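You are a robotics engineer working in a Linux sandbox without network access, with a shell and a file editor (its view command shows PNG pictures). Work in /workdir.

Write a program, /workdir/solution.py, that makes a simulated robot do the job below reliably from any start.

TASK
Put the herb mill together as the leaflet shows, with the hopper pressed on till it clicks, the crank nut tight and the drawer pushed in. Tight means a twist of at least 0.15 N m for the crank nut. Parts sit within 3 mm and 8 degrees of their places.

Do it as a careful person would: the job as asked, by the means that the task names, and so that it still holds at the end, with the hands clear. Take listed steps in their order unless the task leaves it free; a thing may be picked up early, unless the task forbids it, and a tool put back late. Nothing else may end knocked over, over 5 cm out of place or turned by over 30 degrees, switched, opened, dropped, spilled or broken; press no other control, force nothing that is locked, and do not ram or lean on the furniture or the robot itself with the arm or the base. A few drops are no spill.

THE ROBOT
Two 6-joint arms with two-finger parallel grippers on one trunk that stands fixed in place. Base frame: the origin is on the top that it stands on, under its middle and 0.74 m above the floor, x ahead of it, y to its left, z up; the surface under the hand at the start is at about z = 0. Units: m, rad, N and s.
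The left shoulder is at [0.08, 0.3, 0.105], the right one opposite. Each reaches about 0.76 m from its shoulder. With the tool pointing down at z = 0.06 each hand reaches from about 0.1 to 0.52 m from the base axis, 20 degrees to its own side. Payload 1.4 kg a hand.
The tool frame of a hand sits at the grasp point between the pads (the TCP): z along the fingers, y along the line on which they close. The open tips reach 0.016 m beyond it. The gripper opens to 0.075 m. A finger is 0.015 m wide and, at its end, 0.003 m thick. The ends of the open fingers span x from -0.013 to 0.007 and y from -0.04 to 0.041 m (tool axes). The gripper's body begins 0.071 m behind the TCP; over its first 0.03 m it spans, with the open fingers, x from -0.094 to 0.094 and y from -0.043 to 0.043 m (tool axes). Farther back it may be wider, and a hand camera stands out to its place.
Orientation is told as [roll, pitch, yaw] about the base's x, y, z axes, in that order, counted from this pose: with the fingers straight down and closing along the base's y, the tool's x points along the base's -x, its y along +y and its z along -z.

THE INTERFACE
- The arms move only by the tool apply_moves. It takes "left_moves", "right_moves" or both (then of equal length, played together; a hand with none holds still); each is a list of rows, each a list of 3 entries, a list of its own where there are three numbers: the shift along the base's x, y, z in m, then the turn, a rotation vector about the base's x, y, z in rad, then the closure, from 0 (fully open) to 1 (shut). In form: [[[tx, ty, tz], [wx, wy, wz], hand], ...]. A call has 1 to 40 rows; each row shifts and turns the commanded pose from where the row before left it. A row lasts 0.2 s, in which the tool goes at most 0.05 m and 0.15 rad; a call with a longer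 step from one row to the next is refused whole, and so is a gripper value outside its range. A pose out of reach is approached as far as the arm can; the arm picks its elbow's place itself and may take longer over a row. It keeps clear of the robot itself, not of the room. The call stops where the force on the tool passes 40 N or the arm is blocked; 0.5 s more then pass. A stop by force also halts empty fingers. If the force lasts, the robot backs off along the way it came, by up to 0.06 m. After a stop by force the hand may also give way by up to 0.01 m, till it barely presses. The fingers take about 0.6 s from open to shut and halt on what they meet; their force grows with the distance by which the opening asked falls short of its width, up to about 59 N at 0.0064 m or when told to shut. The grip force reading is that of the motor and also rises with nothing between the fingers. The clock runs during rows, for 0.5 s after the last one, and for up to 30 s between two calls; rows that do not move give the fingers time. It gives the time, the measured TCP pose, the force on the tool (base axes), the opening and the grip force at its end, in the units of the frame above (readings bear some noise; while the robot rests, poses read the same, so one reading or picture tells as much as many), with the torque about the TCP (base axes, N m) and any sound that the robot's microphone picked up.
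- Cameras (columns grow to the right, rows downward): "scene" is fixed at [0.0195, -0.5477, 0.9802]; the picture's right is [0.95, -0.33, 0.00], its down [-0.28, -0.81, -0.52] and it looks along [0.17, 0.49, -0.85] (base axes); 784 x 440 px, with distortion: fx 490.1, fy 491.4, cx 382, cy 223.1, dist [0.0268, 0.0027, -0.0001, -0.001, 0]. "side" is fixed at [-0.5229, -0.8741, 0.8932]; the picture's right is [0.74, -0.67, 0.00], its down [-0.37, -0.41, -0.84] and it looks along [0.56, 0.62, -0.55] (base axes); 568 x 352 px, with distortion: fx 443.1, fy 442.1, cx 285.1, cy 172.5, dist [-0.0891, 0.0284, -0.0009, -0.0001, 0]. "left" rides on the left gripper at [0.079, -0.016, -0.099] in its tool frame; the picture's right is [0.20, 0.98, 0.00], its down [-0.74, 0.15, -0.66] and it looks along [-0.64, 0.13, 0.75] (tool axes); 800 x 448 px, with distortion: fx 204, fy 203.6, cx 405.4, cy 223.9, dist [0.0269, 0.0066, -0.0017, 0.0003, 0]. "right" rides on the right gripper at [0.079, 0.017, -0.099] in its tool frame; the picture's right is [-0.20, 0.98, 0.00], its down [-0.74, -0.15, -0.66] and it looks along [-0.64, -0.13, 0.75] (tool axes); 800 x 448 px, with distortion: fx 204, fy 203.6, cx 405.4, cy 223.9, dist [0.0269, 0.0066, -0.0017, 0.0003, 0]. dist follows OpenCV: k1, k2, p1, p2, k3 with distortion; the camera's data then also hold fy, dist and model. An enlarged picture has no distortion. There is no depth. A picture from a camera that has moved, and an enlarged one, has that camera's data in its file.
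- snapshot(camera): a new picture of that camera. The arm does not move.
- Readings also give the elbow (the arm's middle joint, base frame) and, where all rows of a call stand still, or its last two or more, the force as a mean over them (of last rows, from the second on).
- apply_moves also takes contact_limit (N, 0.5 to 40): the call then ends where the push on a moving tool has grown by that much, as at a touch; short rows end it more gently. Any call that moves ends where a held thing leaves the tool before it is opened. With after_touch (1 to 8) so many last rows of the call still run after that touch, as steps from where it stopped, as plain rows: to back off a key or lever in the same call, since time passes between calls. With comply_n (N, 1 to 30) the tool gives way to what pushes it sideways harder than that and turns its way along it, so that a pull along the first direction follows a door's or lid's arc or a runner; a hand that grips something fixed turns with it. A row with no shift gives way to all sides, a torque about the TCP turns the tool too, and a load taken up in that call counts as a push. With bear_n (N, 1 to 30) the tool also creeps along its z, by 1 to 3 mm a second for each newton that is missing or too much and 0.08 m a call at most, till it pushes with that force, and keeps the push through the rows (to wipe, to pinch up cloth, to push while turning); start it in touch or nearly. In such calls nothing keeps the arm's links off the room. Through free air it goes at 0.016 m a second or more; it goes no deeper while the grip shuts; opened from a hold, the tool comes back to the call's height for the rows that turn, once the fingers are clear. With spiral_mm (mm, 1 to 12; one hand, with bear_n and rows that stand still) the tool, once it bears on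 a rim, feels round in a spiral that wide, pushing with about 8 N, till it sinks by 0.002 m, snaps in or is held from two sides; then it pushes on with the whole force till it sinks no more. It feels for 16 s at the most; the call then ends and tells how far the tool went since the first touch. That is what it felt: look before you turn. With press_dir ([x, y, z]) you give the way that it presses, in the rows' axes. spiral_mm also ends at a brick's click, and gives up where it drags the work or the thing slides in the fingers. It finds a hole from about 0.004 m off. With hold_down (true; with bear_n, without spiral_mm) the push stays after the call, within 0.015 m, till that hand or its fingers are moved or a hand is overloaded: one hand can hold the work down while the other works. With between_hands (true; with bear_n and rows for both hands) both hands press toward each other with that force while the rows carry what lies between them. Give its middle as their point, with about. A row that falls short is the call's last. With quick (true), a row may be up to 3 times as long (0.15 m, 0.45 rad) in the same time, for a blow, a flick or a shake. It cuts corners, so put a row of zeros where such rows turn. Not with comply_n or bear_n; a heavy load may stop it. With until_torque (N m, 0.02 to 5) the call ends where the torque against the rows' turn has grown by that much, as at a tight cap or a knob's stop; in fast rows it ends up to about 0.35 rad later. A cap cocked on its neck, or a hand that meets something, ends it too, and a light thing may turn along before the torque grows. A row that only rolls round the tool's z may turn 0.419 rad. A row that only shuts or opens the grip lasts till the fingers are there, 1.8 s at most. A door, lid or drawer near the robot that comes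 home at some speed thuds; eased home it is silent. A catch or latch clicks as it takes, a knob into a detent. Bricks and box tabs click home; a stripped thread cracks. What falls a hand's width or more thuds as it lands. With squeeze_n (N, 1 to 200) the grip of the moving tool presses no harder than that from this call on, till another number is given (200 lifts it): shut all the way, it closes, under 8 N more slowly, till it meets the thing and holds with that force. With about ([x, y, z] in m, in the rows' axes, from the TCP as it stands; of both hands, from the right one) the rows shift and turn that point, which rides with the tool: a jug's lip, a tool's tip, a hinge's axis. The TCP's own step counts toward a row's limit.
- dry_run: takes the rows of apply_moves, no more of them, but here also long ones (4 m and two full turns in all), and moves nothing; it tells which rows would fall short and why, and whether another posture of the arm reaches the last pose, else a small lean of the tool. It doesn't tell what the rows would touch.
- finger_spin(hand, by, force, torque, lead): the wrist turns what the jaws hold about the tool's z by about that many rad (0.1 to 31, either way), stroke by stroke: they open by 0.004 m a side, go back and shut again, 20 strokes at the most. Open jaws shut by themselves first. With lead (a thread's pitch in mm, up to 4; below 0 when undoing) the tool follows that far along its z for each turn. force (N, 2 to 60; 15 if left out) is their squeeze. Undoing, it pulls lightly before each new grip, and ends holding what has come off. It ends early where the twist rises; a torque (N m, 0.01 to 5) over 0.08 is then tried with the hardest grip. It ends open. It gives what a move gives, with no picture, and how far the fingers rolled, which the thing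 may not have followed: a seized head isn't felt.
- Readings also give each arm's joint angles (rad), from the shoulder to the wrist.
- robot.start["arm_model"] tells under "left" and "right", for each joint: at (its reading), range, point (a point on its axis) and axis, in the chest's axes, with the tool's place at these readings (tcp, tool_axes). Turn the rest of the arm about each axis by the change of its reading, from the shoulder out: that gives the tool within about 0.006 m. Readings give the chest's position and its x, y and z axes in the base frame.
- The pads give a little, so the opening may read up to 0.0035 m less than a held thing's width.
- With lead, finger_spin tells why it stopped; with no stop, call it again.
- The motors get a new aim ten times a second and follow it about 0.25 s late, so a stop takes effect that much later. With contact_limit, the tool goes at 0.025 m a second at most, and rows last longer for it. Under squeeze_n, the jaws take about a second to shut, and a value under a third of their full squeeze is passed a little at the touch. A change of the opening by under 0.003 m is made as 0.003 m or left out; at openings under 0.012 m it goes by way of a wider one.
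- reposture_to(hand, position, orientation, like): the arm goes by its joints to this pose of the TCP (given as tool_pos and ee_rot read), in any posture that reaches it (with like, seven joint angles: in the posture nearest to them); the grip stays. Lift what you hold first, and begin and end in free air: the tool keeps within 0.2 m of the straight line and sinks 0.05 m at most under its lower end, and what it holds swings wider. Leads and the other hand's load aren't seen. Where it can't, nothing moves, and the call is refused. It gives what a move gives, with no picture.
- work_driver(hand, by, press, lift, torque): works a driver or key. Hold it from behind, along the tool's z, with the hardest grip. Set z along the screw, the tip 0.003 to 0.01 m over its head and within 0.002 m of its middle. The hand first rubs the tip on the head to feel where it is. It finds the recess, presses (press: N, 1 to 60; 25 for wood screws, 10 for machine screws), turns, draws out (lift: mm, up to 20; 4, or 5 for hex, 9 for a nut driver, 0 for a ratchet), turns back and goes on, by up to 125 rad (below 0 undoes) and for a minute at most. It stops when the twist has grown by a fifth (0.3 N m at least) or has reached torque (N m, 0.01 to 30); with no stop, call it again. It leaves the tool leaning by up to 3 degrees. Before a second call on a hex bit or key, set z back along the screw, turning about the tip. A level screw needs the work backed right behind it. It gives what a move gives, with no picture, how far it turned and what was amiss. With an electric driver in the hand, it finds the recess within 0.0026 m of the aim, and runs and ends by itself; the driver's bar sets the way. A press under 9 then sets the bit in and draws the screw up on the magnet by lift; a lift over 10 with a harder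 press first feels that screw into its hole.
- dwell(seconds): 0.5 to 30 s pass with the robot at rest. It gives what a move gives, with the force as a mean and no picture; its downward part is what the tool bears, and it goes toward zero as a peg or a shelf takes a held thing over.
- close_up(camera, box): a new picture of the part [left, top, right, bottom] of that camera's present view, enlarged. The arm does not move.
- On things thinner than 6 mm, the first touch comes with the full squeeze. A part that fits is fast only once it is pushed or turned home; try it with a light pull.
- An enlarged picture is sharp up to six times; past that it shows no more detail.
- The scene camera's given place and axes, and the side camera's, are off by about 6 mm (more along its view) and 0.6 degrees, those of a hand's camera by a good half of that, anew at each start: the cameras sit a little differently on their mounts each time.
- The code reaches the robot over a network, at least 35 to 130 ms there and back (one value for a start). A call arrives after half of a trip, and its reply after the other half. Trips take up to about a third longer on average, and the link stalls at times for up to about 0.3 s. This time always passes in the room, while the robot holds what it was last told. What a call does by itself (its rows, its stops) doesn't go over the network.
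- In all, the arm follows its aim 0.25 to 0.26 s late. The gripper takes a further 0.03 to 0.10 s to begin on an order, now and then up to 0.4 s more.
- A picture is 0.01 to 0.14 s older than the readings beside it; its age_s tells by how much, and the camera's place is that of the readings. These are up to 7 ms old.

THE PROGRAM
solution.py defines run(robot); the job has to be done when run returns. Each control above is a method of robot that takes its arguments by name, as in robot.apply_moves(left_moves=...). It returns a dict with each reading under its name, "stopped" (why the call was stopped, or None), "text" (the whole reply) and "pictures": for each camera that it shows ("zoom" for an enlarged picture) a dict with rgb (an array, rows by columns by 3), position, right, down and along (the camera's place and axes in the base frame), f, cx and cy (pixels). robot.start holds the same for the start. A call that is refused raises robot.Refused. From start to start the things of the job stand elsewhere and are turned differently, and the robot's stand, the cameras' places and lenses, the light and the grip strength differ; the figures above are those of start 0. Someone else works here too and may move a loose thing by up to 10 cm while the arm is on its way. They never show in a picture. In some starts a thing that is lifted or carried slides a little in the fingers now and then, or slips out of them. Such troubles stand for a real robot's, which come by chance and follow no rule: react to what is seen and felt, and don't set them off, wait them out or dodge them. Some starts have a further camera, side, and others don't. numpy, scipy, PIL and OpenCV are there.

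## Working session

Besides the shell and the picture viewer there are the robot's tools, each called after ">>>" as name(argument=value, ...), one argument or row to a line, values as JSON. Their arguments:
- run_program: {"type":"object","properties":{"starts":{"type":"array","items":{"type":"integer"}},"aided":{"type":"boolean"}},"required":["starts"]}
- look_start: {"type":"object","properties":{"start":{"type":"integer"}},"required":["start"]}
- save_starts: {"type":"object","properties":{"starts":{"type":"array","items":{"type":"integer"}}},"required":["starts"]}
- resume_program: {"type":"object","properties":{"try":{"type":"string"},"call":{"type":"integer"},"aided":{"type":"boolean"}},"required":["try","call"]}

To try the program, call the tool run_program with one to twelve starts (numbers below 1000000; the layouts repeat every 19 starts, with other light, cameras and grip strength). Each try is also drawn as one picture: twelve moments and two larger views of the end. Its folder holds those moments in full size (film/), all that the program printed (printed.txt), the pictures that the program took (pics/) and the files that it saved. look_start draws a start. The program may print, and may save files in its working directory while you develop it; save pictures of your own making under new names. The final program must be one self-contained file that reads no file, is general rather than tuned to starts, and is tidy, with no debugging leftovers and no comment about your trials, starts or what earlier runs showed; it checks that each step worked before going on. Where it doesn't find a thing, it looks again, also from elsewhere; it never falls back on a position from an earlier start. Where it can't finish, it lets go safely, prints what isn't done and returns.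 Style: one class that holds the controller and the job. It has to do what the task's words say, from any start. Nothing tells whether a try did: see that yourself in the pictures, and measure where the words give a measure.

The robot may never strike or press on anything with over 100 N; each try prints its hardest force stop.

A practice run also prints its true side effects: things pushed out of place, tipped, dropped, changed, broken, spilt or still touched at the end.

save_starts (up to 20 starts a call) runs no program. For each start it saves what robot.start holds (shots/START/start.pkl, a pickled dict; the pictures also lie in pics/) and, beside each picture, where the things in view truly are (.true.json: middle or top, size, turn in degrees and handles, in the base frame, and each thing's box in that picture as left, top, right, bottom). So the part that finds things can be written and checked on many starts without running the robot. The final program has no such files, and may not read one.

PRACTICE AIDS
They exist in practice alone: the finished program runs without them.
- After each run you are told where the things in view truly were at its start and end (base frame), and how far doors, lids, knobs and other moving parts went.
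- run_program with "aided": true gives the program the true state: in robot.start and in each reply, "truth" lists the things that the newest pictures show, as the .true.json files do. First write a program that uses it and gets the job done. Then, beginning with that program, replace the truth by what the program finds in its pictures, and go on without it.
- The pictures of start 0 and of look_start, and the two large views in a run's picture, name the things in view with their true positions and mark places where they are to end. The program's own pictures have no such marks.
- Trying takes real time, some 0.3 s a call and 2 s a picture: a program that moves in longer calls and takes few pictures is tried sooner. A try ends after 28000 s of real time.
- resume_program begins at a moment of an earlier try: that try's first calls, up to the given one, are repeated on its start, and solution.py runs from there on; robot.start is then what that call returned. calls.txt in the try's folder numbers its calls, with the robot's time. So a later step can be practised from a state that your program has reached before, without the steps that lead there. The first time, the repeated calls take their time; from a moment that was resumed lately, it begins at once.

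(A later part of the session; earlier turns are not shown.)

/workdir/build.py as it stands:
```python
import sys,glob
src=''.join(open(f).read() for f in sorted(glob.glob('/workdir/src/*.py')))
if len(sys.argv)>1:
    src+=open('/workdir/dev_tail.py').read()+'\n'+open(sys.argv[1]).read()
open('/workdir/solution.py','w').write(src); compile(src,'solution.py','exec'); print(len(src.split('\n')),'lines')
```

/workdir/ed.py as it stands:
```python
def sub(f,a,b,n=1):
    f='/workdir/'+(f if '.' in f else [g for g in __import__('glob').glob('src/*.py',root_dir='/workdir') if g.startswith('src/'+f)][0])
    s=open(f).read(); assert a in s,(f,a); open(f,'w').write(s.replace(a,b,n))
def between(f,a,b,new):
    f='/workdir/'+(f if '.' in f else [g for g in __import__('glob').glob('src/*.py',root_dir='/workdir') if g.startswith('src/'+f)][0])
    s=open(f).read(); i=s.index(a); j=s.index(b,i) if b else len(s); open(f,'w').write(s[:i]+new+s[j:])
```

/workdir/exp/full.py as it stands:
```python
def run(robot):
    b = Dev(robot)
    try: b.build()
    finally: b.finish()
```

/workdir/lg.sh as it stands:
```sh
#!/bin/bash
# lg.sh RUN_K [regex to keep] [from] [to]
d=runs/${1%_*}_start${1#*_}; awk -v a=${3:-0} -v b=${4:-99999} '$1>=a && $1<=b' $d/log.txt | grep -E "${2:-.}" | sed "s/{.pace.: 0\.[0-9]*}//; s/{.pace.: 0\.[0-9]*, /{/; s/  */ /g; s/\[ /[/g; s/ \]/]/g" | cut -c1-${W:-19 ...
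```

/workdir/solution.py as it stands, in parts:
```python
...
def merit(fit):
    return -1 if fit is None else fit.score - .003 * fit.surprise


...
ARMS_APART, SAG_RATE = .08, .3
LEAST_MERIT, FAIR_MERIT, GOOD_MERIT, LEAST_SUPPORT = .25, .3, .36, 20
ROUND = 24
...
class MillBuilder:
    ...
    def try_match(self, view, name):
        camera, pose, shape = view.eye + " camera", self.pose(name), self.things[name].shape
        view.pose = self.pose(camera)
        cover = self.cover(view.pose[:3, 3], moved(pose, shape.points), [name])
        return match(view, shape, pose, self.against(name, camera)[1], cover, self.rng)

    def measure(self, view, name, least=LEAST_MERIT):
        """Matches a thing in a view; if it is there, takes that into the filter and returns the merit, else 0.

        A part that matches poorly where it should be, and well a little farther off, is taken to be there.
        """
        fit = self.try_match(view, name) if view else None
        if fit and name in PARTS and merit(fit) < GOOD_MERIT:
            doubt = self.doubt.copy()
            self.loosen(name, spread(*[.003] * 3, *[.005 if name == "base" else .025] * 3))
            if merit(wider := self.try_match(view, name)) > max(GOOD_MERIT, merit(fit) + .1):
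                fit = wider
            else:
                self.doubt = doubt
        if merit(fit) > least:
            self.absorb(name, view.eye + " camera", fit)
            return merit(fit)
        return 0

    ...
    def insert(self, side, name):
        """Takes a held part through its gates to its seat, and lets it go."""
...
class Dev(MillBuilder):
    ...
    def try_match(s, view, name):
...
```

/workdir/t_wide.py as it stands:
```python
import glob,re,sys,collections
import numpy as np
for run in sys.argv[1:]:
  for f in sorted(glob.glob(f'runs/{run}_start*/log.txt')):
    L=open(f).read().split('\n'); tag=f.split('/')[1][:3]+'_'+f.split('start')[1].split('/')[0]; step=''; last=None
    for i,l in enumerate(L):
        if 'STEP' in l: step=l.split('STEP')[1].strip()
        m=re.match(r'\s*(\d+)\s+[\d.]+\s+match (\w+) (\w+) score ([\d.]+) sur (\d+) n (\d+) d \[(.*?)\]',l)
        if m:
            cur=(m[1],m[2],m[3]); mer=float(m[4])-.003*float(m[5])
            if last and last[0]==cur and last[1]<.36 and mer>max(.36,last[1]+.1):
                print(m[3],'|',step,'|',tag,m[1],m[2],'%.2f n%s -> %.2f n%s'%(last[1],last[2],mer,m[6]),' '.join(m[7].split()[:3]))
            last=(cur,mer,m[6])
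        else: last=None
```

```bash
cd /workdir; python3 t_wide.py 050 052 | grep -v '^crank | tighten' | sort | awk -F'|' '{print $1"|"$2"|"$3}' | head -120
```

```text
base | fit bush | 050_122 277 left 0.33 n116 -> 0.43 n116 1.6 -3.8 -1.7
base | fit bush | 050_124 349 left 0.24 n88 -> 0.44 n87 1. -3.6 -1.6
base | fit bush | 050_126 334 left 0.18 n123 -> 0.58 n123 4.6 -4. -3.
base | fit bush | 050_128 344 left 0.12 n103 -> 0.47 n100 0.1 -4.3 -1.3
base | fit bush | 050_130 373 left 0.33 n105 -> 0.59 n101 0.8 -3.2 -1.8
base | fit bush | 050_131 296 left 0.36 n97 -> 0.62 n99 1.5 -3.5 -1.
base | fit bush | 052_137 290 left 0.10 n103 -> 0.49 n103 2.2 -4.1 -0.7
base | fit bush | 052_138 359 left 0.30 n74 -> 0.49 n74 -0.3 -4. -0.5
base | fit bush | 052_138 360 right 0.32 n94 -> 0.49 n85 2.7 4.7 -0.7
base | fit bush | 052_143 331 left 0.26 n91 -> 0.52 n90 0.2 -3.6 -0.9
base | fit crank | 052_144 438 left 0.35 n89 -> 0.58 n102 -0.6 3.4 -2.9
base | fit hopper | 050_124 260 left 0.29 n105 -> 0.41 n99 0.2 -2.6 -1.1
base | fit hopper | 052_134 278 left 0.34 n72 -> 0.50 n63 0.8 -4. -1.6
base | fit hopper | 052_138 227 left 0.34 n105 -> 0.46 n99 1.1 -1. 0.2
bush | fit bush | 050_126 274 left 0.07 n148 -> 0.43 n154 -7.6 -1.6 4.2
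bush | fit bush | 050_129 327 right 0.36 n186 -> 0.52 n168 0.8 2.9 -2.2
bush | fit bush | 050_130 316 left 0.32 n211 -> 0.50 n205 1. -1.7 1.2
bush | fit bush | 052_138 344 left 0.33 n103 -> 0.61 n144 -1.2 1. 3.8
hopper | fit bush | 052_133 279 left 0.28 n189 -> 0.55 n187 0.6 4.7 -0.7
hopper | fit bush | 052_134 345 left 0.21 n252 -> 0.44 n249 1.4 4.1 -1.9
hopper | fit hopper | 050_121 225 right 0.24 n330 -> 0.64 n346 -5.5 -0.2 3.6
hopper | fit hopper | 050_122 209 right 0.35 n395 -> 0.63 n398 0.7 -3.5 1.2
hopper | fit hopper | 050_124 252 right 0.30 n313 -> 0.56 n311 0.3 -2. 2.4
hopper | fit hopper | 050_124 255 right 0.28 n307 -> 0.57 n306 0.2 -1.1 2.
hopper | fit hopper | 050_124 279 left 0.31 n332 -> 0.48 n368 -4.9 7.5 -0.1
hopper | fit hopper | 050_128 232 right 0.34 n233 -> 0.46 n242 -1.1 -3.4 1.2
hopper | fit hopper | 050_128 238 right 0.30 n237 -> 0.43 n249 -1.2 -2.8 0.
hopper | fit hopper | 050_128 244 right 0.35 n231 -> 0.46 n239 -1.3 -2.1 0.2
hopper | fit hopper | 050_129 266 left 0.34 n364 -> 0.48 n363 -4.6 6.4 0.7
hopper | fit hopper | 050_132 209 right 0.32 n267 -> 0.55 n268 -0.3 -3.7 3.
hopper | fit hopper | 050_132 221 right 0.33 n255 -> 0.54 n258 1.3 -3.1 0.2
hopper | fit hopper | 050_132 224 right 0.27 n248 -> 0.54 n256 0.9 -2.7 0.1
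hopper | fit hopper | 050_132 230 right 0.34 n254 -> 0.50 n260 0.4 -3.6 0.8
hopper | fit hopper | 050_132 233 right 0.28 n246 -> 0.53 n254 0.7 -3.2 0.5
hopper | fit hopper | 050_132 236 right 0.31 n247 -> 0.49 n253 0.7 -3.3 1.1
hopper | fit hopper | 052_133 206 left 0.28 n285 -> 0.51 n289 0.9 3.6 1.1
hopper | fit hopper | 052_133 218 left 0.24 n280 -> 0.52 n280 0.7 4.4 1.9
hopper | fit hopper | 052_133 225 right 0.33 n363 -> 0.65 n364 -2.5 -3.6 -0.6
hopper | fit hopper | 052_134 292 right 0.36 n366 -> 0.52 n366 -4.9 3.4 3.6
hopper | fit hopper | 052_135 207 left 0.35 n330 -> 0.53 n366 -6.5 5. 1.1
hopper | fit hopper | 052_136 210 right 0.24 n268 -> 0.51 n278 0.6 -4.2 1.9
hopper | fit hopper | 052_136 216 right 0.33 n281 -> 0.54 n283 -1. -4.2 0.8
hopper | fit hopper | 052_138 216 right 0.36 n254 -> 0.54 n261 1. -2.9 2.1
hopper | fit hopper | 052_139 197 right 0.28 n323 -> 0.53 n324 2.4 -1.5 1.4
hopper | fit hopper | 052_139 215 right 0.30 n329 -> 0.49 n330 1.8 -3.4 0.8
hopper | fit hopper | 052_140 211 right 0.30 n268 -> 0.54 n273 -0.5 -3.1 3.1
hopper | fit hopper | 052_140 214 right 0.31 n254 -> 0.54 n260 0.2 -3.1 1.7
hopper | fit hopper | 052_140 220 right 0.30 n257 -> 0.54 n262 -0.2 -4.2 2.5
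hopper | fit hopper | 052_140 226 right 0.33 n257 -> 0.51 n264 -0.1 -3. 1.4
hopper | fit hopper | 052_140 233 right 0.24 n350 -> 0.60 n368 -4.4 0.8 3.7
hopper | fit hopper | 052_144 203 left 0.29 n229 -> 0.40 n225 -0.4 -0.3 1.2
hopper | fit hopper | 052_144 215 left 0.24 n235 -> 0.38 n252 1.1 2.5 0.1
hopper | fit hopper | 052_144 221 left 0.27 n233 -> 0.41 n244 1.1 2.7 0.1
hopper | fit hopper | 052_144 224 left 0.28 n230 -> 0.43 n241 1. 2.1 0.
hopper | fit hopper | 052_144 227 left 0.29 n356 -> 0.46 n368 -7.6 -1.1 -0.6
hopper | set_upright | 050_129 957 left 0.34 n55 -> 0.46 n80 -3.8 1.9 -0.4
hopper | set_upright | 052_140 1135 right 0.33 n222 -> 0.46 n220 -3.4 -0.7 3.3
hopper | set_upright | 052_140 842 right 0.30 n182 -> 0.44 n126 -4.1 4. 2.7
hopper | set_upright | 052_140 878 right 0.33 n214 -> 0.68 n101 1.6 -1.2 -0.9
hopper | set_upright | 052_141 717 left 0.25 n133 -> 0.40 n160 -5.8 0.9 0.9
hopper | set_upright | 052_143 791 right 0.25 n210 -> 0.39 n154 1.9 -0.1 1.
hopper | set_upright | 052_143 830 right 0.30 n209 -> 0.41 n208 4.1 -1.9 5.3
hopper | set_upright | 052_143 847 right 0.31 n217 -> 0.45 n214 -5.9 -1.5 2.4
lid | fit lid | 050_123 309 left 0.27 n266 -> 0.39 n213 4.1 -1. -3.9
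lid | fit lid | 050_123 311 right 0.21 n290 -> 0.38 n286 -1.4 1.8 2.
lid | fit lid | 050_124 369 left 0.27 n292 -> 0.38 n290 0.2 1.1 -2.3
lid | fit lid | 050_126 413 right 0.27 n273 -> 0.47 n276 -1.2 -1.5 0.3
lid | fit lid | 050_126 428 right 0.22 n268 -> 0.38 n279 0.5 -1. -0.8
lid | fit lid | 050_127 357 left 0.32 n235 -> 0.61 n232 2. 0.2 0.3
lid | fit lid | 050_129 381 left 0.26 n306 -> 0.38 n303 0.2 1.7 -2.4
lid | fit lid | 052_133 409 left 0.13 n263 -> 0.46 n274 -2.9 1. -2.7
lid | fit lid | 052_133 412 left 0.17 n263 -> 0.46 n269 -2.9 0.8 -1.9
lid | fit lid | 052_140 411 right 0.31 n252 -> 0.59 n261 0.2 -3.2 -0.3
nut | fit nut | 052_135 448 left 0.32 n151 -> 0.43 n136 2.9 -5.6 -3.8
nut | fit nut | 052_144 460 left 0.31 n151 -> 0.60 n145 1.5 -2.6 1.5
spindle | fit bush | 052_138 302 left 0.18 n95 -> 0.75 n111 0.7 -0.3 -0.1
spindle | fit crank | 052_137 404 left 0.29 n58 -> 0.69 n35 -0.1 -1.4 -0.6
spindle | fit crank | 052_138 484 left 0.34 n76 -> 0.72 n74 2.1 -3.7 -1.4
spindle | fit hopper | 052_135 185 left 0.34 n62 -> 0.55 n67 -2.3 0.5 1.2
spindle | fit lid | 052_133 328 left 0.33 n23 -> 0.50 n35 4.2 0.6 -1.5
spindle | fit lid | 052_133 385 left 0.20 n18 -> 0.37 n14 2.3 -0.9 -2.8
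spindle | fit lid | 052_133 391 left 0.25 n20 -> 0.44 n30 1.3 0.2 -0.6
spindle | fit lid | 052_133 466 right 0.17 n17 -> 0.44 n40 2.8 -4.5 -0.2
spindle | fit lid | 052_133 478 right 0.27 n126 -> 0.42 n129 -4.7 -0.2 3.7
spindle | fit lid | 052_133 506 left 0.20 n20 -> 0.38 n57 6.1 3. 0.8
spindle | fit lid | 052_133 508 right 0.31 n129 -> 0.51 n130 -5.8 2.8 -2.4
spindle | fit lid | 052_144 373 right 0.27 n32 -> 0.38 n27 -2.5 1.3 -2.
spindle | fit spindle | 050_122 128 left 0.29 n221 -> 0.54 n223 0.7 3.6 -2.1
spindle | fit spindle | 050_124 212 right 0.23 n275 -> 0.57 n274 -7.5 3.8 0.7
spindle | fit spindle | 050_127 129 right 0.20 n210 -> 0.42 n216 2.4 -1.4 -4.
spindle | fit spindle | 050_128 158 left 0.35 n338 -> 0.53 n348 -2.8 4.6 -1.7
spindle | fit spindle | 050_129 169 right 0.20 n205 -> 0.41 n211 1.5 -1.5 -4.8
spindle | fit spindle | 050_132 148 right 0.12 n208 -> 0.45 n230 2.3 -3. -3.8
spindle | fit spindle | 052_137 129 right 0.32 n259 -> 0.54 n258 2. -2.3 -4.5
spindle | fit spindle | 052_140 144 left 0.23 n204 -> 0.42 n210 0.6 3.2 -0.8
spindle | fit spindle | 052_141 135 left 0.23 n208 -> 0.65 n223 2.6 1.3 -3.8
spindle | fit spindle | 052_143 191 right 0.35 n281 -> 0.54 n275 -7.1 1.6 1.
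```

```bash
cd /workdir; cat > /tmp/e1.py <<'EOF'
import sys; sys.path.insert(0,'/workdir')
from ed import *
sub('h','''        A part that matches poorly where it should be, and well a little farther off, is taken to be there.
''','''        A part that matches poorly where it should be, and well a little farther off, is taken to be there.
        Once the bush steadies the parts in the mill, these have to match very well for that.
''')
sub('h','''            doubt = self.doubt.copy()
''','''            doubt, steadied = self.doubt.copy(), "bush" in self.fitted and name in self.fitted[1:]
''')
sub('h','''            if merit(wider := self.try_match(view, name)) > max(GOOD_MERIT, merit(fit) + .1):
''','''            wider = self.try_match(view, name)
            if merit(wider) > max(SURE_MERIT if steadied else GOOD_MERIT, merit(fit) + .1):
''')
sub('e','LEAST_MERIT, FAIR_MERIT, GOOD_MERIT, LEAST_SUPPORT = .25, .3, .36, 20','LEAST_MERIT, FAIR_MERIT, GOOD_MERIT, SURE_MERIT, LEAST_SUPPORT = .25, .3, .36, .56, 20')
EOF
python3 /tmp/e1.py; python3 build.py; awk 'length>120' solution.py | wc -l; python3 -m pyflakes solution.py 2>&1 | head; python3 build.py exp/full.py; cp -r src src_054
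```

```text
2291 lines
0
python3.13: No module named pyflakes
2421 lines
```

>>> run_program(
  starts=[145,146,147,148,149,150,151,152,153,154,155,156],
  aided=false,
)

```text
start 145: the program ran to its end; ended at 1150 s after 779 calls; force stops 0; side effects: none; picture: runs/054_start145/film.png
truly, at the start (base frame, m): mill base middle [0.34, 0.043, 0.035], turned -18.0 degrees; ring burr middle [0.358, 0.212, 0.02], turned -16.0 degrees; burr spindle middle [0.251, 0.429, 0.064], turned 47.0 degrees; bearing bush middle [0.353, -0.055, 0.01], turned 127.0 degrees; hopper lid middle [0.428, -0.21, 0.019], turned 137.0 degrees; mill crank middle [0.2, -0.187, 0.025], turned 109.0 degrees; mill drawer middle [0.507, 0.49, 0.027], turned 67.0 degrees; mill hopper middle [0.505, 0.361, 0.038], turned -171.0 degrees; crank nut middle [0.219, -0.277, 0.015], turned -83.0 degrees; parts board middle [0.346, -0.238, 0.004], turned -92.0 degrees; parts board middle [0.371, 0.342, 0.009], turned -92.0 degrees; leaflet middle [0.62, 0.041, 0.133], turned -92.0 degrees; washing tub middle [0.296, -0.685, 0.03], turned -90.0 degrees; tea towel middle [0.279, -0.704, 0.028], its own corners [[0.287, -0.605, 0.009], [0.387, -0.648, 0.005], [0.343, -0.704, 0.035], [0.163, -0.696, 0.005]], 17% lying open
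truly, at the end (base frame, m): mill base middle [0.34, 0.043, 0.035], turned -18.0 degrees; ring burr middle [0.344, 0.055, 0.07], turned -18.0 degrees; burr spindle middle [0.344, 0.054, 0.107], turned 153.0 degrees; bearing bush middle [0.344, 0.054, 0.106], turned 5.0 degrees; hopper lid middle [0.343, 0.054, 0.123], turned 165.0 degrees; mill crank middle [0.38, 0.04, 0.152], turned -21.0 degrees; mill drawer middle [0.337, 0.036, 0.031], turned -18.0 degrees; mill hopper middle [0.344, 0.055, 0.088], turned 140.0 degrees; crank nut middle [0.344, 0.054, 0.155], turned 15.0 degrees; parts board middle [0.371, 0.342, 0.009], turned -92.0 degrees; parts board middle [0.346, -0.238, 0.004], turned -92.0 degrees
Trying to fit the lid: the lid isn't where it was.
The mill is put together.

start 146: the program ran to its end; ended at 1363 s after 906 calls; force stops 0; side effects: none; picture: runs/054_start146/film.png
truly, at the start (base frame, m): mill base middle [0.373, 0.257, 0.035], turned -88.0 degrees; ring burr middle [0.263, 0.638, 0.02], turned 75.0 degrees; burr spindle middle [0.259, 0.378, 0.056], turned -27.0 degrees; bearing bush middle [0.169, 0.117, 0.018], turned 51.0 degrees; hopper lid middle [0.366, 0.065, 0.019], turned 9.0 degrees; mill crank middle [0.414, -0.043, 0.025], turned -138.0 degrees; mill drawer middle [0.162, 0.652, 0.027], turned -164.0 degrees; mill hopper middle [0.461, 0.594, 0.038], turned 174.0 degrees; crank nut middle [0.193, -0.083, 0.015], turned -14.0 degrees; leaflet middle [0.578, 0.281, 0.133], turned -91.0 degrees; washing tub middle [0.296, -0.485, 0.03], turned -90.0 degrees; tea towel middle [0.279, -0.504, 0.028], its own corners [[0.287, -0.405, 0.009], [0.387, -0.448, 0.005], [0.343, -0.504, 0.035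], [0.163, -0.496, 0.005]], 17% lying open; parts board middle [0.32, 0.574, 0.009], turned -91.0 degrees; parts board middle [0.314, -0.006, 0.004], turned -91.0 degrees
truly, at the end (base frame, m): mill base middle [0.373, 0.258, 0.035], turned -88.0 degrees; ring burr middle [0.386, 0.258, 0.07], turned 92.0 degrees; burr spindle middle [0.386, 0.258, 0.107], turned -90.0 degrees; bearing bush middle [0.386, 0.258, 0.106], turned 134.0 degrees; hopper lid middle [0.386, 0.258, 0.123], turned 29.0 degrees; mill crank middle [0.387, 0.219, 0.152], turned -89.0 degrees; mill drawer middle [0.365, 0.256, 0.031], turned -88.0 degrees; mill hopper middle [0.385, 0.258, 0.088], turned 135.0 degrees; crank nut middle [0.386, 0.257, 0.155], turned -100.0 degrees; tea towel middle [0.279, -0.504, 0.028], its own corners [[0.287, -0.405, 0.009], [0.387, -0.448, 0.005], [0.343, -0.504, 0.035], [0.163, -0.496, 0.005]], 17% lying open; washing tub middle [0.296, -0.485, 0.03], turned -90.0 degrees; leaflet middle [0.578, 0.281, 0.133], turned -91.0 degrees; parts board middle [0.32, 0.574, 0.009], turned -91.0 degrees; parts board middle [0.314, -0.006, 0.004], turned -91.0 degrees
Trying to fit the spindle: the spindle won't go in.
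Trying to fit the bush: the bush isn't where it was.
The mill is put together.

start 147: the program ran to its end; ended at 1288 s after 800 calls; force stops 0; side effects: none; picture: runs/054_start147/film.png
truly, at the start (base frame, m): mill base middle [0.355, 0.085, 0.035], turned 61.0 degrees; ring burr middle [0.386, 0.301, 0.02], turned 145.0 degrees; burr spindle middle [0.588, 0.33, 0.01], turned -52.0 degrees; bearing bush middle [0.393, -0.289, 0.018], turned -111.0 degrees; hopper lid middle [0.385, -0.379, 0.017], turned 6.0 degrees; mill crank middle [0.182, -0.271, 0.025], turned -52.0 degrees; mill drawer middle [0.196, 0.175, 0.023], turned 5.0 degrees; mill hopper middle [0.398, 0.399, 0.038], turned -174.0 degrees; crank nut middle [0.298, -0.054, 0.007], turned -107.0 degrees; parts board middle [0.346, 0.358, 0.009], turned -90.0 degrees; parts board middle [0.346, -0.222, 0.004], turned -90.0 degrees; leaflet middle [0.607, 0.068, 0.133], turned -90.0 degrees; washing tub middle [0.296, -0.685, 0.03], turned -90.0 degrees; tea towel middle [0.279, -0.704, 0.028], its own corners [[0.287, -0.605, 0.009], [0.387, -0.648, 0.005], [0.343, -0.704, 0.035], [0.163, -0.696, 0.005]], 17% lying open
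truly, at the end (base frame, m): mill base middle [0.355, 0.085, 0.035], turned 61.0 degrees; ring burr middle [0.345, 0.091, 0.07], turned 62.0 degrees; burr spindle middle [0.345, 0.091, 0.106], turned 147.0 degrees; bearing bush middle [0.345, 0.091, 0.106], turned -50.0 degrees; hopper lid middle [0.345, 0.091, 0.123], turned 89.0 degrees; mill crank middle [0.364, 0.124, 0.153], turned 60.0 degrees; mill drawer middle [0.363, 0.082, 0.031], turned 61.0 degrees; mill hopper middle [0.345, 0.091, 0.088], turned 131.0 degrees; crank nut middle [0.345, 0.091, 0.155], turned -54.0 degrees; parts board middle [0.346, -0.222, 0.004], turned -90.0 degrees; parts board middle [0.346, 0.358, 0.009], turned -90.0 degrees
Trying to fit the bush: the bush isn't where it was.
The mill is put together.

start 148: the program ran to its end; ended at 1146 s after 749 calls; force stops 0; side effects: none; picture: runs/054_start148/film.png
truly, at the start (base frame, m): mill base middle [0.328, 0.051, 0.035], turned 146.0 degrees; ring burr middle [0.203, 0.197, 0.018], turned 82.0 degrees; burr spindle middle [0.408, 0.228, 0.064], turned 95.0 degrees; bearing bush middle [0.191, -0.102, 0.018], turned 22.0 degrees; hopper lid middle [0.352, -0.135, 0.019], turned -87.0 degrees; mill crank middle [0.317, -0.275, 0.025], turned -84.0 degrees; mill drawer middle [0.186, 0.414, 0.027], turned 120.0 degrees; mill hopper middle [0.362, 0.435, 0.038], turned -96.0 degrees; crank nut middle [0.37, -0.289, 0.015], turned 58.0 degrees; parts board middle [0.346, 0.358, 0.009], turned -90.0 degrees; parts board middle [0.346, -0.222, 0.004], turned -90.0 degrees; leaflet middle [0.607, 0.068, 0.133], turned -90.0 degrees; washing tub middle [0.296, -0.685, 0.03], turned -90.0 degrees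; tea towel middle [0.279, -0.704, 0.028], its own corners [[0.287, -0.605, 0.009], [0.387, -0.648, 0.005], [0.343, -0.704, 0.035], [0.163, -0.696, 0.005]], 17% lying open
truly, at the end (base frame, m): mill base middle [0.328, 0.051, 0.035], turned 146.0 degrees; ring burr middle [0.321, 0.041, 0.07], turned 145.0 degrees; burr spindle middle [0.321, 0.042, 0.107], turned -41.0 degrees; bearing bush middle [0.321, 0.042, 0.106], turned -22.0 degrees; hopper lid middle [0.321, 0.041, 0.123], turned -59.0 degrees; mill crank middle [0.29, 0.065, 0.152], turned 144.0 degrees; mill drawer middle [0.333, 0.057, 0.031], turned 146.0 degrees; mill hopper middle [0.321, 0.041, 0.088], turned -158.0 degrees; crank nut middle [0.321, 0.042, 0.155], turned -104.0 degrees; parts board middle [0.346, 0.358, 0.009], turned -90.0 degrees; parts board middle [0.346, -0.222, 0.004], turned -90.0 degrees; leaflet middle [0.607, 0.068, 0.133], turned -90.0 degrees
Trying to press the hopper on: the hopper doesn't click.
The mill is put together.

start 149: the program ran to its end; ended at 1161 s after 758 calls; force stops 0; side effects: none; picture: runs/054_start149/film.png
truly, at the start (base frame, m): mill base middle [0.382, 0.106, 0.035], turned 74.0 degrees; ring burr middle [0.231, 0.238, 0.02], turned 67.0 degrees; burr spindle middle [0.455, 0.34, 0.064], turned -174.0 degrees; bearing bush middle [0.444, -0.216, 0.018], turned -111.0 degrees; hopper lid middle [0.216, -0.296, 0.019], turned 109.0 degrees; mill crank middle [0.396, -0.341, 0.025], turned 144.0 degrees; mill drawer middle [0.184, 0.401, 0.027], turned -86.0 degrees; mill hopper middle [0.41, 0.488, 0.038], turned -31.0 degrees; crank nut middle [0.469, -0.261, 0.015], turned -63.0 degrees; parts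 board middle [0.347, -0.21, 0.004], turned -89.0 degrees; parts board middle [0.341, 0.37, 0.009], turned -89.0 degrees; washing tub middle [0.296, -0.685, 0.03], turned -90.0 degrees; leaflet middle [0.605, 0.083, 0.133], turned -89.0 degrees; tea towel middle [0.279, -0.704, 0.028], its own corners [[0.287, -0.605, 0.009], [0.387, -0.648, 0.005], [0.343, -0.704, 0.035], [0.163, -0.696, 0.005]], 17% lying open
truly, at the end (base frame, m): mill base middle [0.378, 0.103, 0.035], turned 27.0 degrees; ring burr middle [0.372, 0.113, 0.07], turned 28.0 degrees; burr spindle middle [0.373, 0.115, 0.107], turned -65.0 degrees; bearing bush middle [0.373, 0.115, 0.106], turned -81.0 degrees; hopper lid middle [0.373, 0.115, 0.123], turned 145.0 degrees; mill crank middle [0.408, 0.133, 0.152], turned 27.0 degrees; mill drawer middle [0.381, 0.095, 0.031], turned 27.0 degrees; mill hopper middle [0.372, 0.114, 0.088], turned -81.0 degrees; crank nut middle [0.374, 0.115, 0.155], turned -29.0 degrees; parts board middle [0.341, 0.37, 0.009], turned -89.0 degrees; parts board middle [0.347, -0.21, 0.004], turned -89.0 degrees
The mill is put together.

start 150: the program ran to its end; ended at 1358 s after 829 calls; force stops 0; side effects: none; picture: runs/054_start150/film.png
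truly, at the start (base frame, m): mill base middle [0.398, 0.09, 0.035], turned 77.0 degrees; ring burr middle [0.239, 0.049, 0.012], turned 24.0 degrees; burr spindle middle [0.167, 0.134, 0.056], turned 29.0 degrees; bearing bush middle [0.491, -0.229, 0.018], turned 43.0 degrees; hopper lid middle [0.203, -0.193, 0.019], turned -176.0 degrees; mill crank middle [0.398, -0.364, 0.024], turned -33.0 degrees; mill drawer middle [0.323, 0.287, 0.027], turned 75.0 degrees; mill hopper middle [0.495, 0.464, 0.038], turned -170.0 degrees; crank nut middle [0.297, -0.097, 0.015], turned 65.0 degrees; parts board middle [0.374, 0.373, 0.009], turned -92.0 degrees; parts board middle [0.359, -0.207, 0.004], turned -91.0 degrees; leaflet middle [0.628, 0.076, 0.133], turned -91.0 degrees; washing tub middle [0.296, -0.685, 0.03], turned -90.0 degrees; tea towel middle [0.279, -0.704, 0.028], its own corners [[0.287, -0.605, 0.009], [0.387, -0.648, 0.005], [0.343, -0.704, 0.035], [0.163, -0.696, 0.005]], 17% lying open
truly, at the end (base frame, m): mill base middle [0.393, 0.085, 0.035], turned 30.0 degrees; ring burr middle [0.387, 0.096, 0.07], turned 30.0 degrees; burr spindle middle [0.388, 0.096, 0.107], turned 24.0 degrees; bearing bush middle [0.388, 0.096, 0.106], turned 82.0 degrees; hopper lid middle [0.387, 0.097, 0.123], turned -74.0 degrees; mill crank middle [0.422, 0.116, 0.152], turned 30.0 degrees; mill drawer middle [0.397, 0.077, 0.031], turned 30.0 degrees; mill hopper middle [0.387, 0.095, 0.088], turned 127.0 degrees; crank nut middle [0.389, 0.097, 0.155], turned 7.0 degrees; parts board middle [0.359, -0.207, 0.004], turned -91.0 degrees; parts board middle [0.374, 0.373, 0.009], turned -92.0 degrees
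Trying to tighten the nut: the fingers missed the crank's knob.
The mill is put together.

start 151: the program ran to its end; ended at 1341 s after 878 calls; force stops 0; side effects: none; picture: runs/054_start151/film.png
truly, at the start (base frame, m): mill base middle [0.371, 0.096, 0.035], turned 103.0 degrees; ring burr middle [0.308, 0.259, 0.02], turned 102.0 degrees; burr spindle middle [0.313, -0.03, 0.056], turned -159.0 degrees; bearing bush middle [0.202, -0.289, 0.018], turned -115.0 degrees; hopper lid middle [0.19, -0.08, 0.016], turned 12.0 degrees; mill crank middle [0.413, -0.372, 0.025], turned 84.0 degrees; mill drawer middle [0.21, 0.392, 0.027], turned -39.0 degrees; mill hopper middle [0.439, 0.485, 0.038], turned -22.0 degrees; crank nut middle [0.251, -0.264, 0.015], turned -79.0 degrees; parts board middle [0.33, 0.363, 0.009], turned -89.0 degrees; parts board middle [0.344, -0.217, 0.004], turned -89.0 degrees; leaflet middle [0.598, 0.079, 0.133], turned -89.0 degrees; washing tub middle [0.296, -0.685, 0.03], turned -90.0 degrees; tea towel middle [0.279, -0.704, 0.028], its own corners [[0.287, -0.605, 0.009], [0.387, -0.648, 0.005], [0.343, -0.704, 0.035], [0.163, -0.696, 0.005]], 17% lying open
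truly, at the end (base frame, m): mill base middle [0.317, 0.085, 0.035], turned 103.0 degrees; ring burr middle [0.305, 0.082, 0.07], turned 104.0 degrees; burr spindle middle [0.305, 0.083, 0.107], turned 100.0 degrees; bearing bush middle [0.305, 0.083, 0.106], turned -89.0 degrees; hopper lid middle [0.305, 0.083, 0.123], turned -18.0 degrees; mill crank middle [0.297, 0.121, 0.152], turned 102.0 degrees; mill drawer middle [0.325, 0.086, 0.031], turned 103.0 degrees; mill hopper middle [0.305, 0.083, 0.088], turned -86.0 degrees; crank nut middle [0.305, 0.084, 0.155], turned 79.0 degrees; parts board middle [0.33, 0.363, 0.009], turned -89.0 degrees; parts board middle [0.344, -0.217, 0.004], turned -89.0 degrees; leaflet middle [0.598, 0.079, 0.133], turned -89.0 degrees
Trying to set up the base: the base isn't where it was.
Trying to fit the nut: the left arm was stopped in row 9 (left hand): the held thing left the tool; the commanded pose is now the measured one.
The mill is put together.

start 152: the program ran to its end; ended at 1123 s after 735 calls; force stops 0; side effects: none; picture: runs/054_start152/film.png
truly, at the start (base frame, m): mill base middle [0.356, -0.025, 0.035], turned -60.0 degrees; ring burr middle [0.2, 0.041, 0.012], turned -126.0 degrees; burr spindle middle [0.13, 0.167, 0.056], turned 5.0 degrees; bearing bush middle [0.327, -0.212, 0.018], turned -63.0 degrees; hopper lid middle [0.378, -0.376, 0.019], turned 75.0 degrees; mill crank middle [0.145, -0.132, 0.017], turned 58.0 degrees; mill drawer middle [0.37, 0.364, 0.027], turned 150.0 degrees; mill hopper middle [0.253, 0.221, 0.038], turned -71.0 degrees; crank nut middle [0.293, -0.415, 0.015], turned -161.0 degrees; parts board middle [0.316, 0.277, 0.009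], turned -90.0 degrees; parts board middle [0.318, -0.303, 0.004], turned -90.0 degrees; leaflet middle [0.578, -0.012, 0.133], turned -90.0 degrees
truly, at the end (base frame, m): mill base middle [0.356, -0.025, 0.035], turned -60.0 degrees; ring burr middle [0.367, -0.019, 0.07], turned -61.0 degrees; burr spindle middle [0.367, -0.02, 0.107], turned 115.0 degrees; bearing bush middle [0.367, -0.019, 0.106], turned -31.0 degrees; hopper lid middle [0.367, -0.019, 0.123], turned 134.0 degrees; mill crank middle [0.387, -0.053, 0.152], turned -60.0 degrees; mill drawer middle [0.348, -0.029, 0.031], turned -60.0 degrees; mill hopper middle [0.366, -0.019, 0.088], turned -101.0 degrees; crank nut middle [0.367, -0.02, 0.155], turned -25.0 degrees; parts board middle [0.318, -0.303, 0.004], turned -90.0 degrees; parts board middle [0.316, 0.277, 0.009], turned -90.0 degrees
Trying to fit the hopper: the hopper isn't where it was.
The mill is put together.

start 153: the program ran to its end; ended at 1160 s after 742 calls; force stops 0; side effects: none; picture: runs/054_start153/film.png
truly, at the start (base frame, m): mill base middle [0.361, -0.128, 0.035], turned -107.0 degrees; ring burr middle [0.187, -0.072, 0.012], turned -111.0 degrees; burr spindle middle [0.379, 0.343, 0.056], turned 61.0 degrees; bearing bush middle [0.631, -0.447, 0.01], turned -152.0 degrees; hopper lid middle [0.423, -0.573, 0.016], turned 68.0 degrees; mill crank middle [0.162, -0.45, 0.025], turned -38.0 degrees; mill drawer middle [0.225, 0.197, 0.027], turned -87.0 degrees; mill hopper middle [0.421, 0.204, 0.038], turned 13.0 degrees; crank nut middle [0.436, -0.288, 0.015], turned -97.0 degrees; parts board middle [0.335, 0.175, 0.009], turned -91.0 degrees; parts board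 middle [0.325, -0.405, 0.004], turned -91.0 degrees; leaflet middle [0.592, -0.12, 0.133], turned -91.0 degrees
truly, at the end (base frame, m): mill base middle [0.361, -0.128, 0.035], turned -107.0 degrees; ring burr middle [0.372, -0.132, 0.07], turned -107.0 degrees; burr spindle middle [0.372, -0.132, 0.107], turned -18.0 degrees; bearing bush middle [0.372, -0.132, 0.106], turned -96.0 degrees; hopper lid middle [0.372, -0.132, 0.123], turned 140.0 degrees; mill crank middle [0.363, -0.17, 0.152], turned -104.0 degrees; mill drawer middle [0.353, -0.126, 0.031], turned -107.0 degrees; mill hopper middle [0.373, -0.132, 0.088], turned -3.0 degrees; crank nut middle [0.372, -0.133, 0.155], turned 146.0 degrees; parts board middle [0.325, -0.405, 0.004], turned -91.0 degrees; parts board middle [0.335, 0.175, 0.009], turned -91.0 degrees; leaflet middle [0.592, -0.12, 0.133], turned -91.0 degrees
Trying to fit the hopper: the base isn't where it was.
The mill is put together.

start 154: the program ran to its end; ended at 1123 s after 727 calls; force stops 0; side effects: none; picture: runs/054_start154/film.png
truly, at the start (base frame, m): mill base middle [0.346, 0.087, 0.035], turned 36.0 degrees; ring burr middle [0.457, 0.361, 0.02], turned -65.0 degrees; burr spindle middle [0.359, 0.298, 0.064], turned 156.0 degrees; bearing bush middle [0.401, -0.38, 0.012], turned 175.0 degrees; hopper lid middle [0.397, -0.098, 0.019], turned -113.0 degrees; mill crank middle [0.225, -0.311, 0.025], turned -104.0 degrees; mill drawer middle [0.178, 0.382, 0.026], turned -1.0 degrees; mill hopper middle [0.441, 0.484, 0.038], turned 123.0 degrees; crank nut middle [0.473, -0.237, 0.015], turned 134.0 degrees; parts board middle [0.35, 0.372, 0.009], turned -91.0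 degrees; parts board middle [0.344, -0.208, 0.004], turned -91.0 degrees; leaflet middle [0.608, 0.079, 0.133], turned -91.0 degrees; washing tub middle [0.296, -0.685, 0.03], turned -90.0 degrees; tea towel middle [0.279, -0.704, 0.028], its own corners [[0.287, -0.605, 0.009], [0.387, -0.648, 0.005], [0.343, -0.704, 0.035], [0.163, -0.696, 0.005]], 17% lying open
truly, at the end (base frame, m): mill base middle [0.346, 0.087, 0.035], turned 36.0 degrees; ring burr middle [0.339, 0.097, 0.07], turned -144.0 degrees; burr spindle middle [0.34, 0.097, 0.106], turned -53.0 degrees; bearing bush middle [0.339, 0.096, 0.106], turned -21.0 degrees; hopper lid middle [0.339, 0.096, 0.123], turned -131.0 degrees; mill crank middle [0.369, 0.121, 0.153], turned 39.0 degrees; mill drawer middle [0.351, 0.08, 0.031], turned 36.0 degrees; mill hopper middle [0.339, 0.096, 0.088], turned 67.0 degrees; crank nut middle [0.34, 0.097, 0.155], turned -55.0 degrees; parts board middle [0.344, -0.208, 0.004], turned -91.0 degrees; parts board middle [0.35, 0.372, 0.009], turned -91.0 degrees; leaflet middle [0.608, 0.079, 0.133], turned -91.0 degrees
The mill is put together.

start 155: the program ran to its end; ended at 1319 s after 869 calls; force stops 0; side effects: none; picture: runs/054_start155/film.png
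truly, at the start (base frame, m): mill base middle [0.388, 0.204, 0.035], turned 2.0 degrees; ring burr middle [0.184, 0.342, 0.02], turned -145.0 degrees; burr spindle middle [0.36, 0.403, 0.064], turned -171.0 degrees; bearing bush middle [0.356, 0.054, 0.018], turned 158.0 degrees; hopper lid middle [0.187, 0.057, 0.016], turned -12.0 degrees; mill crank middle [0.387, -0.077, 0.025], turned -8.0 degrees; mill drawer middle [0.482, 0.488, 0.027], turned 101.0 degrees; mill hopper middle [0.451, 0.609, 0.038], turned 73.0 degrees; crank nut middle [0.494, -0.122, 0.015], turned -37.0 degrees; parts board middle [0.314, 0.494, 0.009], turned -87.0 degrees; parts board middle [0.345, -0.086, 0.004], turned -87.0 degrees; washing tub middle [0.296, -0.585, 0.03], turned -90.0 degrees; tea towel middle [0.279, -0.604, 0.028], its own corners [[0.287, -0.505, 0.009], [0.387, -0.548, 0.005], [0.343, -0.604, 0.035], [0.163, -0.596, 0.005]], 17% lying open
truly, at the end (base frame, m): mill base middle [0.388, 0.204, 0.035], turned 2.0 degrees; ring burr middle [0.388, 0.217, 0.07], turned 2.0 degrees; burr spindle middle [0.388, 0.217, 0.107], turned -178.0 degrees; bearing bush middle [0.387, 0.217, 0.106], turned -163.0 degrees; hopper lid middle [0.387, 0.217, 0.123], turned 47.0 degrees; mill crank middle [0.426, 0.219, 0.153], turned 3.0 degrees; mill drawer middle [0.389, 0.196, 0.031], turned 2.0 degrees; mill hopper middle [0.387, 0.216, 0.088], turned 18.0 degrees; crank nut middle [0.388, 0.217, 0.155], turned -82.0 degrees; parts board middle [0.314, 0.494, 0.009], turned -87.0 degrees; parts board middle [0.345, -0.086, 0.004], turned -87.0 degrees; washing tub middle [0.296, -0.585, 0.03], turned -90.0 degrees; tea towel middle [0.279, -0.604, 0.028], its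 own corners [[0.287, -0.505, 0.009], [0.387, -0.548, 0.005], [0.343, -0.604, 0.035], [0.163, -0.596, 0.005]], 17% lying open; leaflet middle [0.591, 0.218, 0.133], turned -87.0 degrees
Trying to fit the drawer: the drawer isn't where it was.
Trying to fit the drawer: the left arm was stopped in row 8 (left hand): the held thing left the tool; the commanded pose is now the measured one.
The mill is put together.

start 156: the program ran to its end; ended at 1050 s after 713 calls; force stops 0; side effects: none; picture: runs/054_start156/film.png
truly, at the start (base frame, m): mill base middle [0.375, -0.005, 0.035], turned -22.0 degrees; ring burr middle [0.377, 0.412, 0.019], turned 95.0 degrees; burr spindle middle [0.22, 0.063, 0.056], turned 160.0 degrees; bearing bush middle [0.324, -0.258, 0.018], turned 132.0 degrees; hopper lid middle [0.423, -0.19, 0.019], turned -78.0 degrees; mill crank middle [0.204, -0.287, 0.025], turned 62.0 degrees; mill drawer middle [0.249, 0.26, 0.027], turned 57.0 degrees; mill hopper middle [0.452, 0.265, 0.038], turned 158.0 degrees; crank nut middle [0.401, -0.277, 0.015], turned 68.0 degrees; parts board middle [0.346, 0.258, 0.009], turned -90.0 degrees; parts board middle [0.346, -0.322, 0.004], turned -90.0 degrees; leaflet middle [0.607, -0.032, 0.133], turned -90.0 degrees
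truly, at the end (base frame, m): mill base middle [0.375, -0.005, 0.035], turned -22.0 degrees; ring burr middle [0.38, 0.006, 0.07], turned -22.0 degrees; burr spindle middle [0.38, 0.006, 0.107], turned 67.0 degrees; bearing bush middle [0.38, 0.006, 0.106], turned 119.0 degrees; hopper lid middle [0.38, 0.007, 0.123], turned -45.0 degrees; mill crank middle [0.417, -0.008, 0.152], turned -22.0 degrees; mill drawer middle [0.373, -0.013, 0.031], turned -22.0 degrees; mill hopper middle [0.38, 0.006, 0.088], turned 118.0 degrees; crank nut middle [0.381, 0.006, 0.155], turned 3.0 degrees; parts board middle [0.346, 0.258, 0.009], turned -90.0 degrees; parts board middle [0.346, -0.322, 0.004], turned -90.0 degrees
The mill is put together.
```

```bash
cd /workdir; for k in $(seq 145 156); do echo "== $k"; W=170 ./lg.sh 054_$k 'LEAN|SETBACK|heard'; done
```

```text
== 145
 213 270.5 REPLY ['heard: snap']
 346 409.6 SETBACK fit lid Setback("the lid isn't where it was") ['fit', 'pick', 'reach_to']
 754 1109.6 LEAN True [2.2 0.4 31.] base [2.6 0.6] sd [0.3 0.4 0.3]
 777 1142.4 LEAN True [1.1 -1.3 31.1] base [1.4 -1.2] sd [0.3 0.5 0.3]
== 146
 187 279.1 SETBACK fit spindle Setback("the spindle won't go in") ['fit', 'insert', 'pass_gate']
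 320 433.1 REPLY ['heard: snap']
 325 441.9 SETBACK fit bush Setback("the bush isn't where it was") ['fit', 'pick', 'reach_to']
 903 1353.9 LEAN True [1.2 -1. 31.2] base [1.4 -0.7] sd [0.3 0.3 0.3]
== 147
 261 378.6 REPLY ['heard: snap']
 266 387.1 SETBACK fit bush Setback("the bush isn't where it was") ['fit', 'pick', 'reach_to']
 779 1255.1 LEAN True [2.2 2.4 30.3] base [1.8 2.6] sd [0.3 0.3 0.3]
 799 1284.3 LEAN True [0.1 1. 30.6] base [0.1 1.1] sd [0.3 0.4 0.3]
== 148
 261 384.6 SETBACK press_hopper Setback("the hopper doesn't click") ['press_hopper']
 278 414.7 REPLY ['heard: snap']
 746 1135.8 LEAN True [-0.7 1.1 31.2] base [-0.3 1.7] sd [0.4 0.4 0.3]
== 149
 241 310.3 REPLY ['heard: snap']
 753 1147.7 LEAN True [0.5 1.4 30.3] base [-0. 1.3] sd [0.4 0.3 0.3]
== 150
 243 336.1 REPLY ['heard: snap']
 656 1027.3 SETBACK tighten_nut Setback("the fingers missed the crank's knob") ['tighten_nut', 'screw_down']
 826 1348.7 LEAN True [0.7 1.1 29.7] base [0.7 1.2] sd [0.4 0.3 0.3]
== 151
 72 145.3 SETBACK set_up_base Setback("the base isn't where it was") ['set_up_base', 'swivel_base', 'reach_to']
 252 324.7 REPLY ['heard: snap']
 466 536.0 SETBACK fit nut Setback('the left arm was stopped in row 9 (left hand): the held thing left the tool; the commanded pose is now the measured one') ['fit', 'pic
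 875 1331.6 LEAN True [0.2 0.8 31.4] base [0.7 0.7] sd [0.4 0.3 0.3]
== 152
 173 273.1 SETBACK fit hopper Setback("the hopper isn't where it was") ['fit', 'pick', 'reach_to']
 257 385.4 REPLY ['heard: snap']
 732 1112.4 LEAN True [0.7 -1.3 29.7] base [0.8 -1.6] sd [0.3 0.4 0.3]
== 153
 171 270.6 SETBACK fit hopper Setback("the base isn't where it was") ['fit', 'insert', 'bring']
 257 376.8 REPLY ['heard: snap']
 720 1129.1 LEAN True [1.2 -1.6 30.5] base [0.9 -1.2] sd [0.4 0.3 0.3]
 741 1157.0 LEAN True [-1. -1.1 29.5] base [-1.1 -1.2] sd [0.3 0.3 0.3]
== 154
 211 291.3 REPLY ['heard: snap']
 706 1090.9 LEAN True [-0.1 2. 30.6] base [0.4 1.7] sd [0.4 0.3 0.3]
 726 1118.4 LEAN True [0.9 0.1 29.7] base [0.7 0.3] sd [0.3 0.4 0.3]
== 155
 235 313.7 REPLY ['heard: snap']
 703 1033.1 SETBACK fit drawer Setback("the drawer isn't where it was") ['fit', 'pick', 'reach_to']
 739 1109.1 SETBACK fit drawer Setback('the left arm was stopped in row 8 (left hand): the held thing left the tool; the commanded pose is now the measured one') ['fit', 
 849 1290.8 LEAN True [1.9 1.1 30.8] base [1.7 1.5] sd [0.3 0.3 0.3]
 868 1315.9 LEAN True [0.9 1. 30.6] base [0.7 1.1] sd [0.5 0.7 0.5]
== 156
 230 300.0 REPLY ['heard: snap']
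 710 1038.9 LEAN True [1.5 -0. 30.5] base [1.3 -0.3] sd [0.3 0.4 0.3]
```

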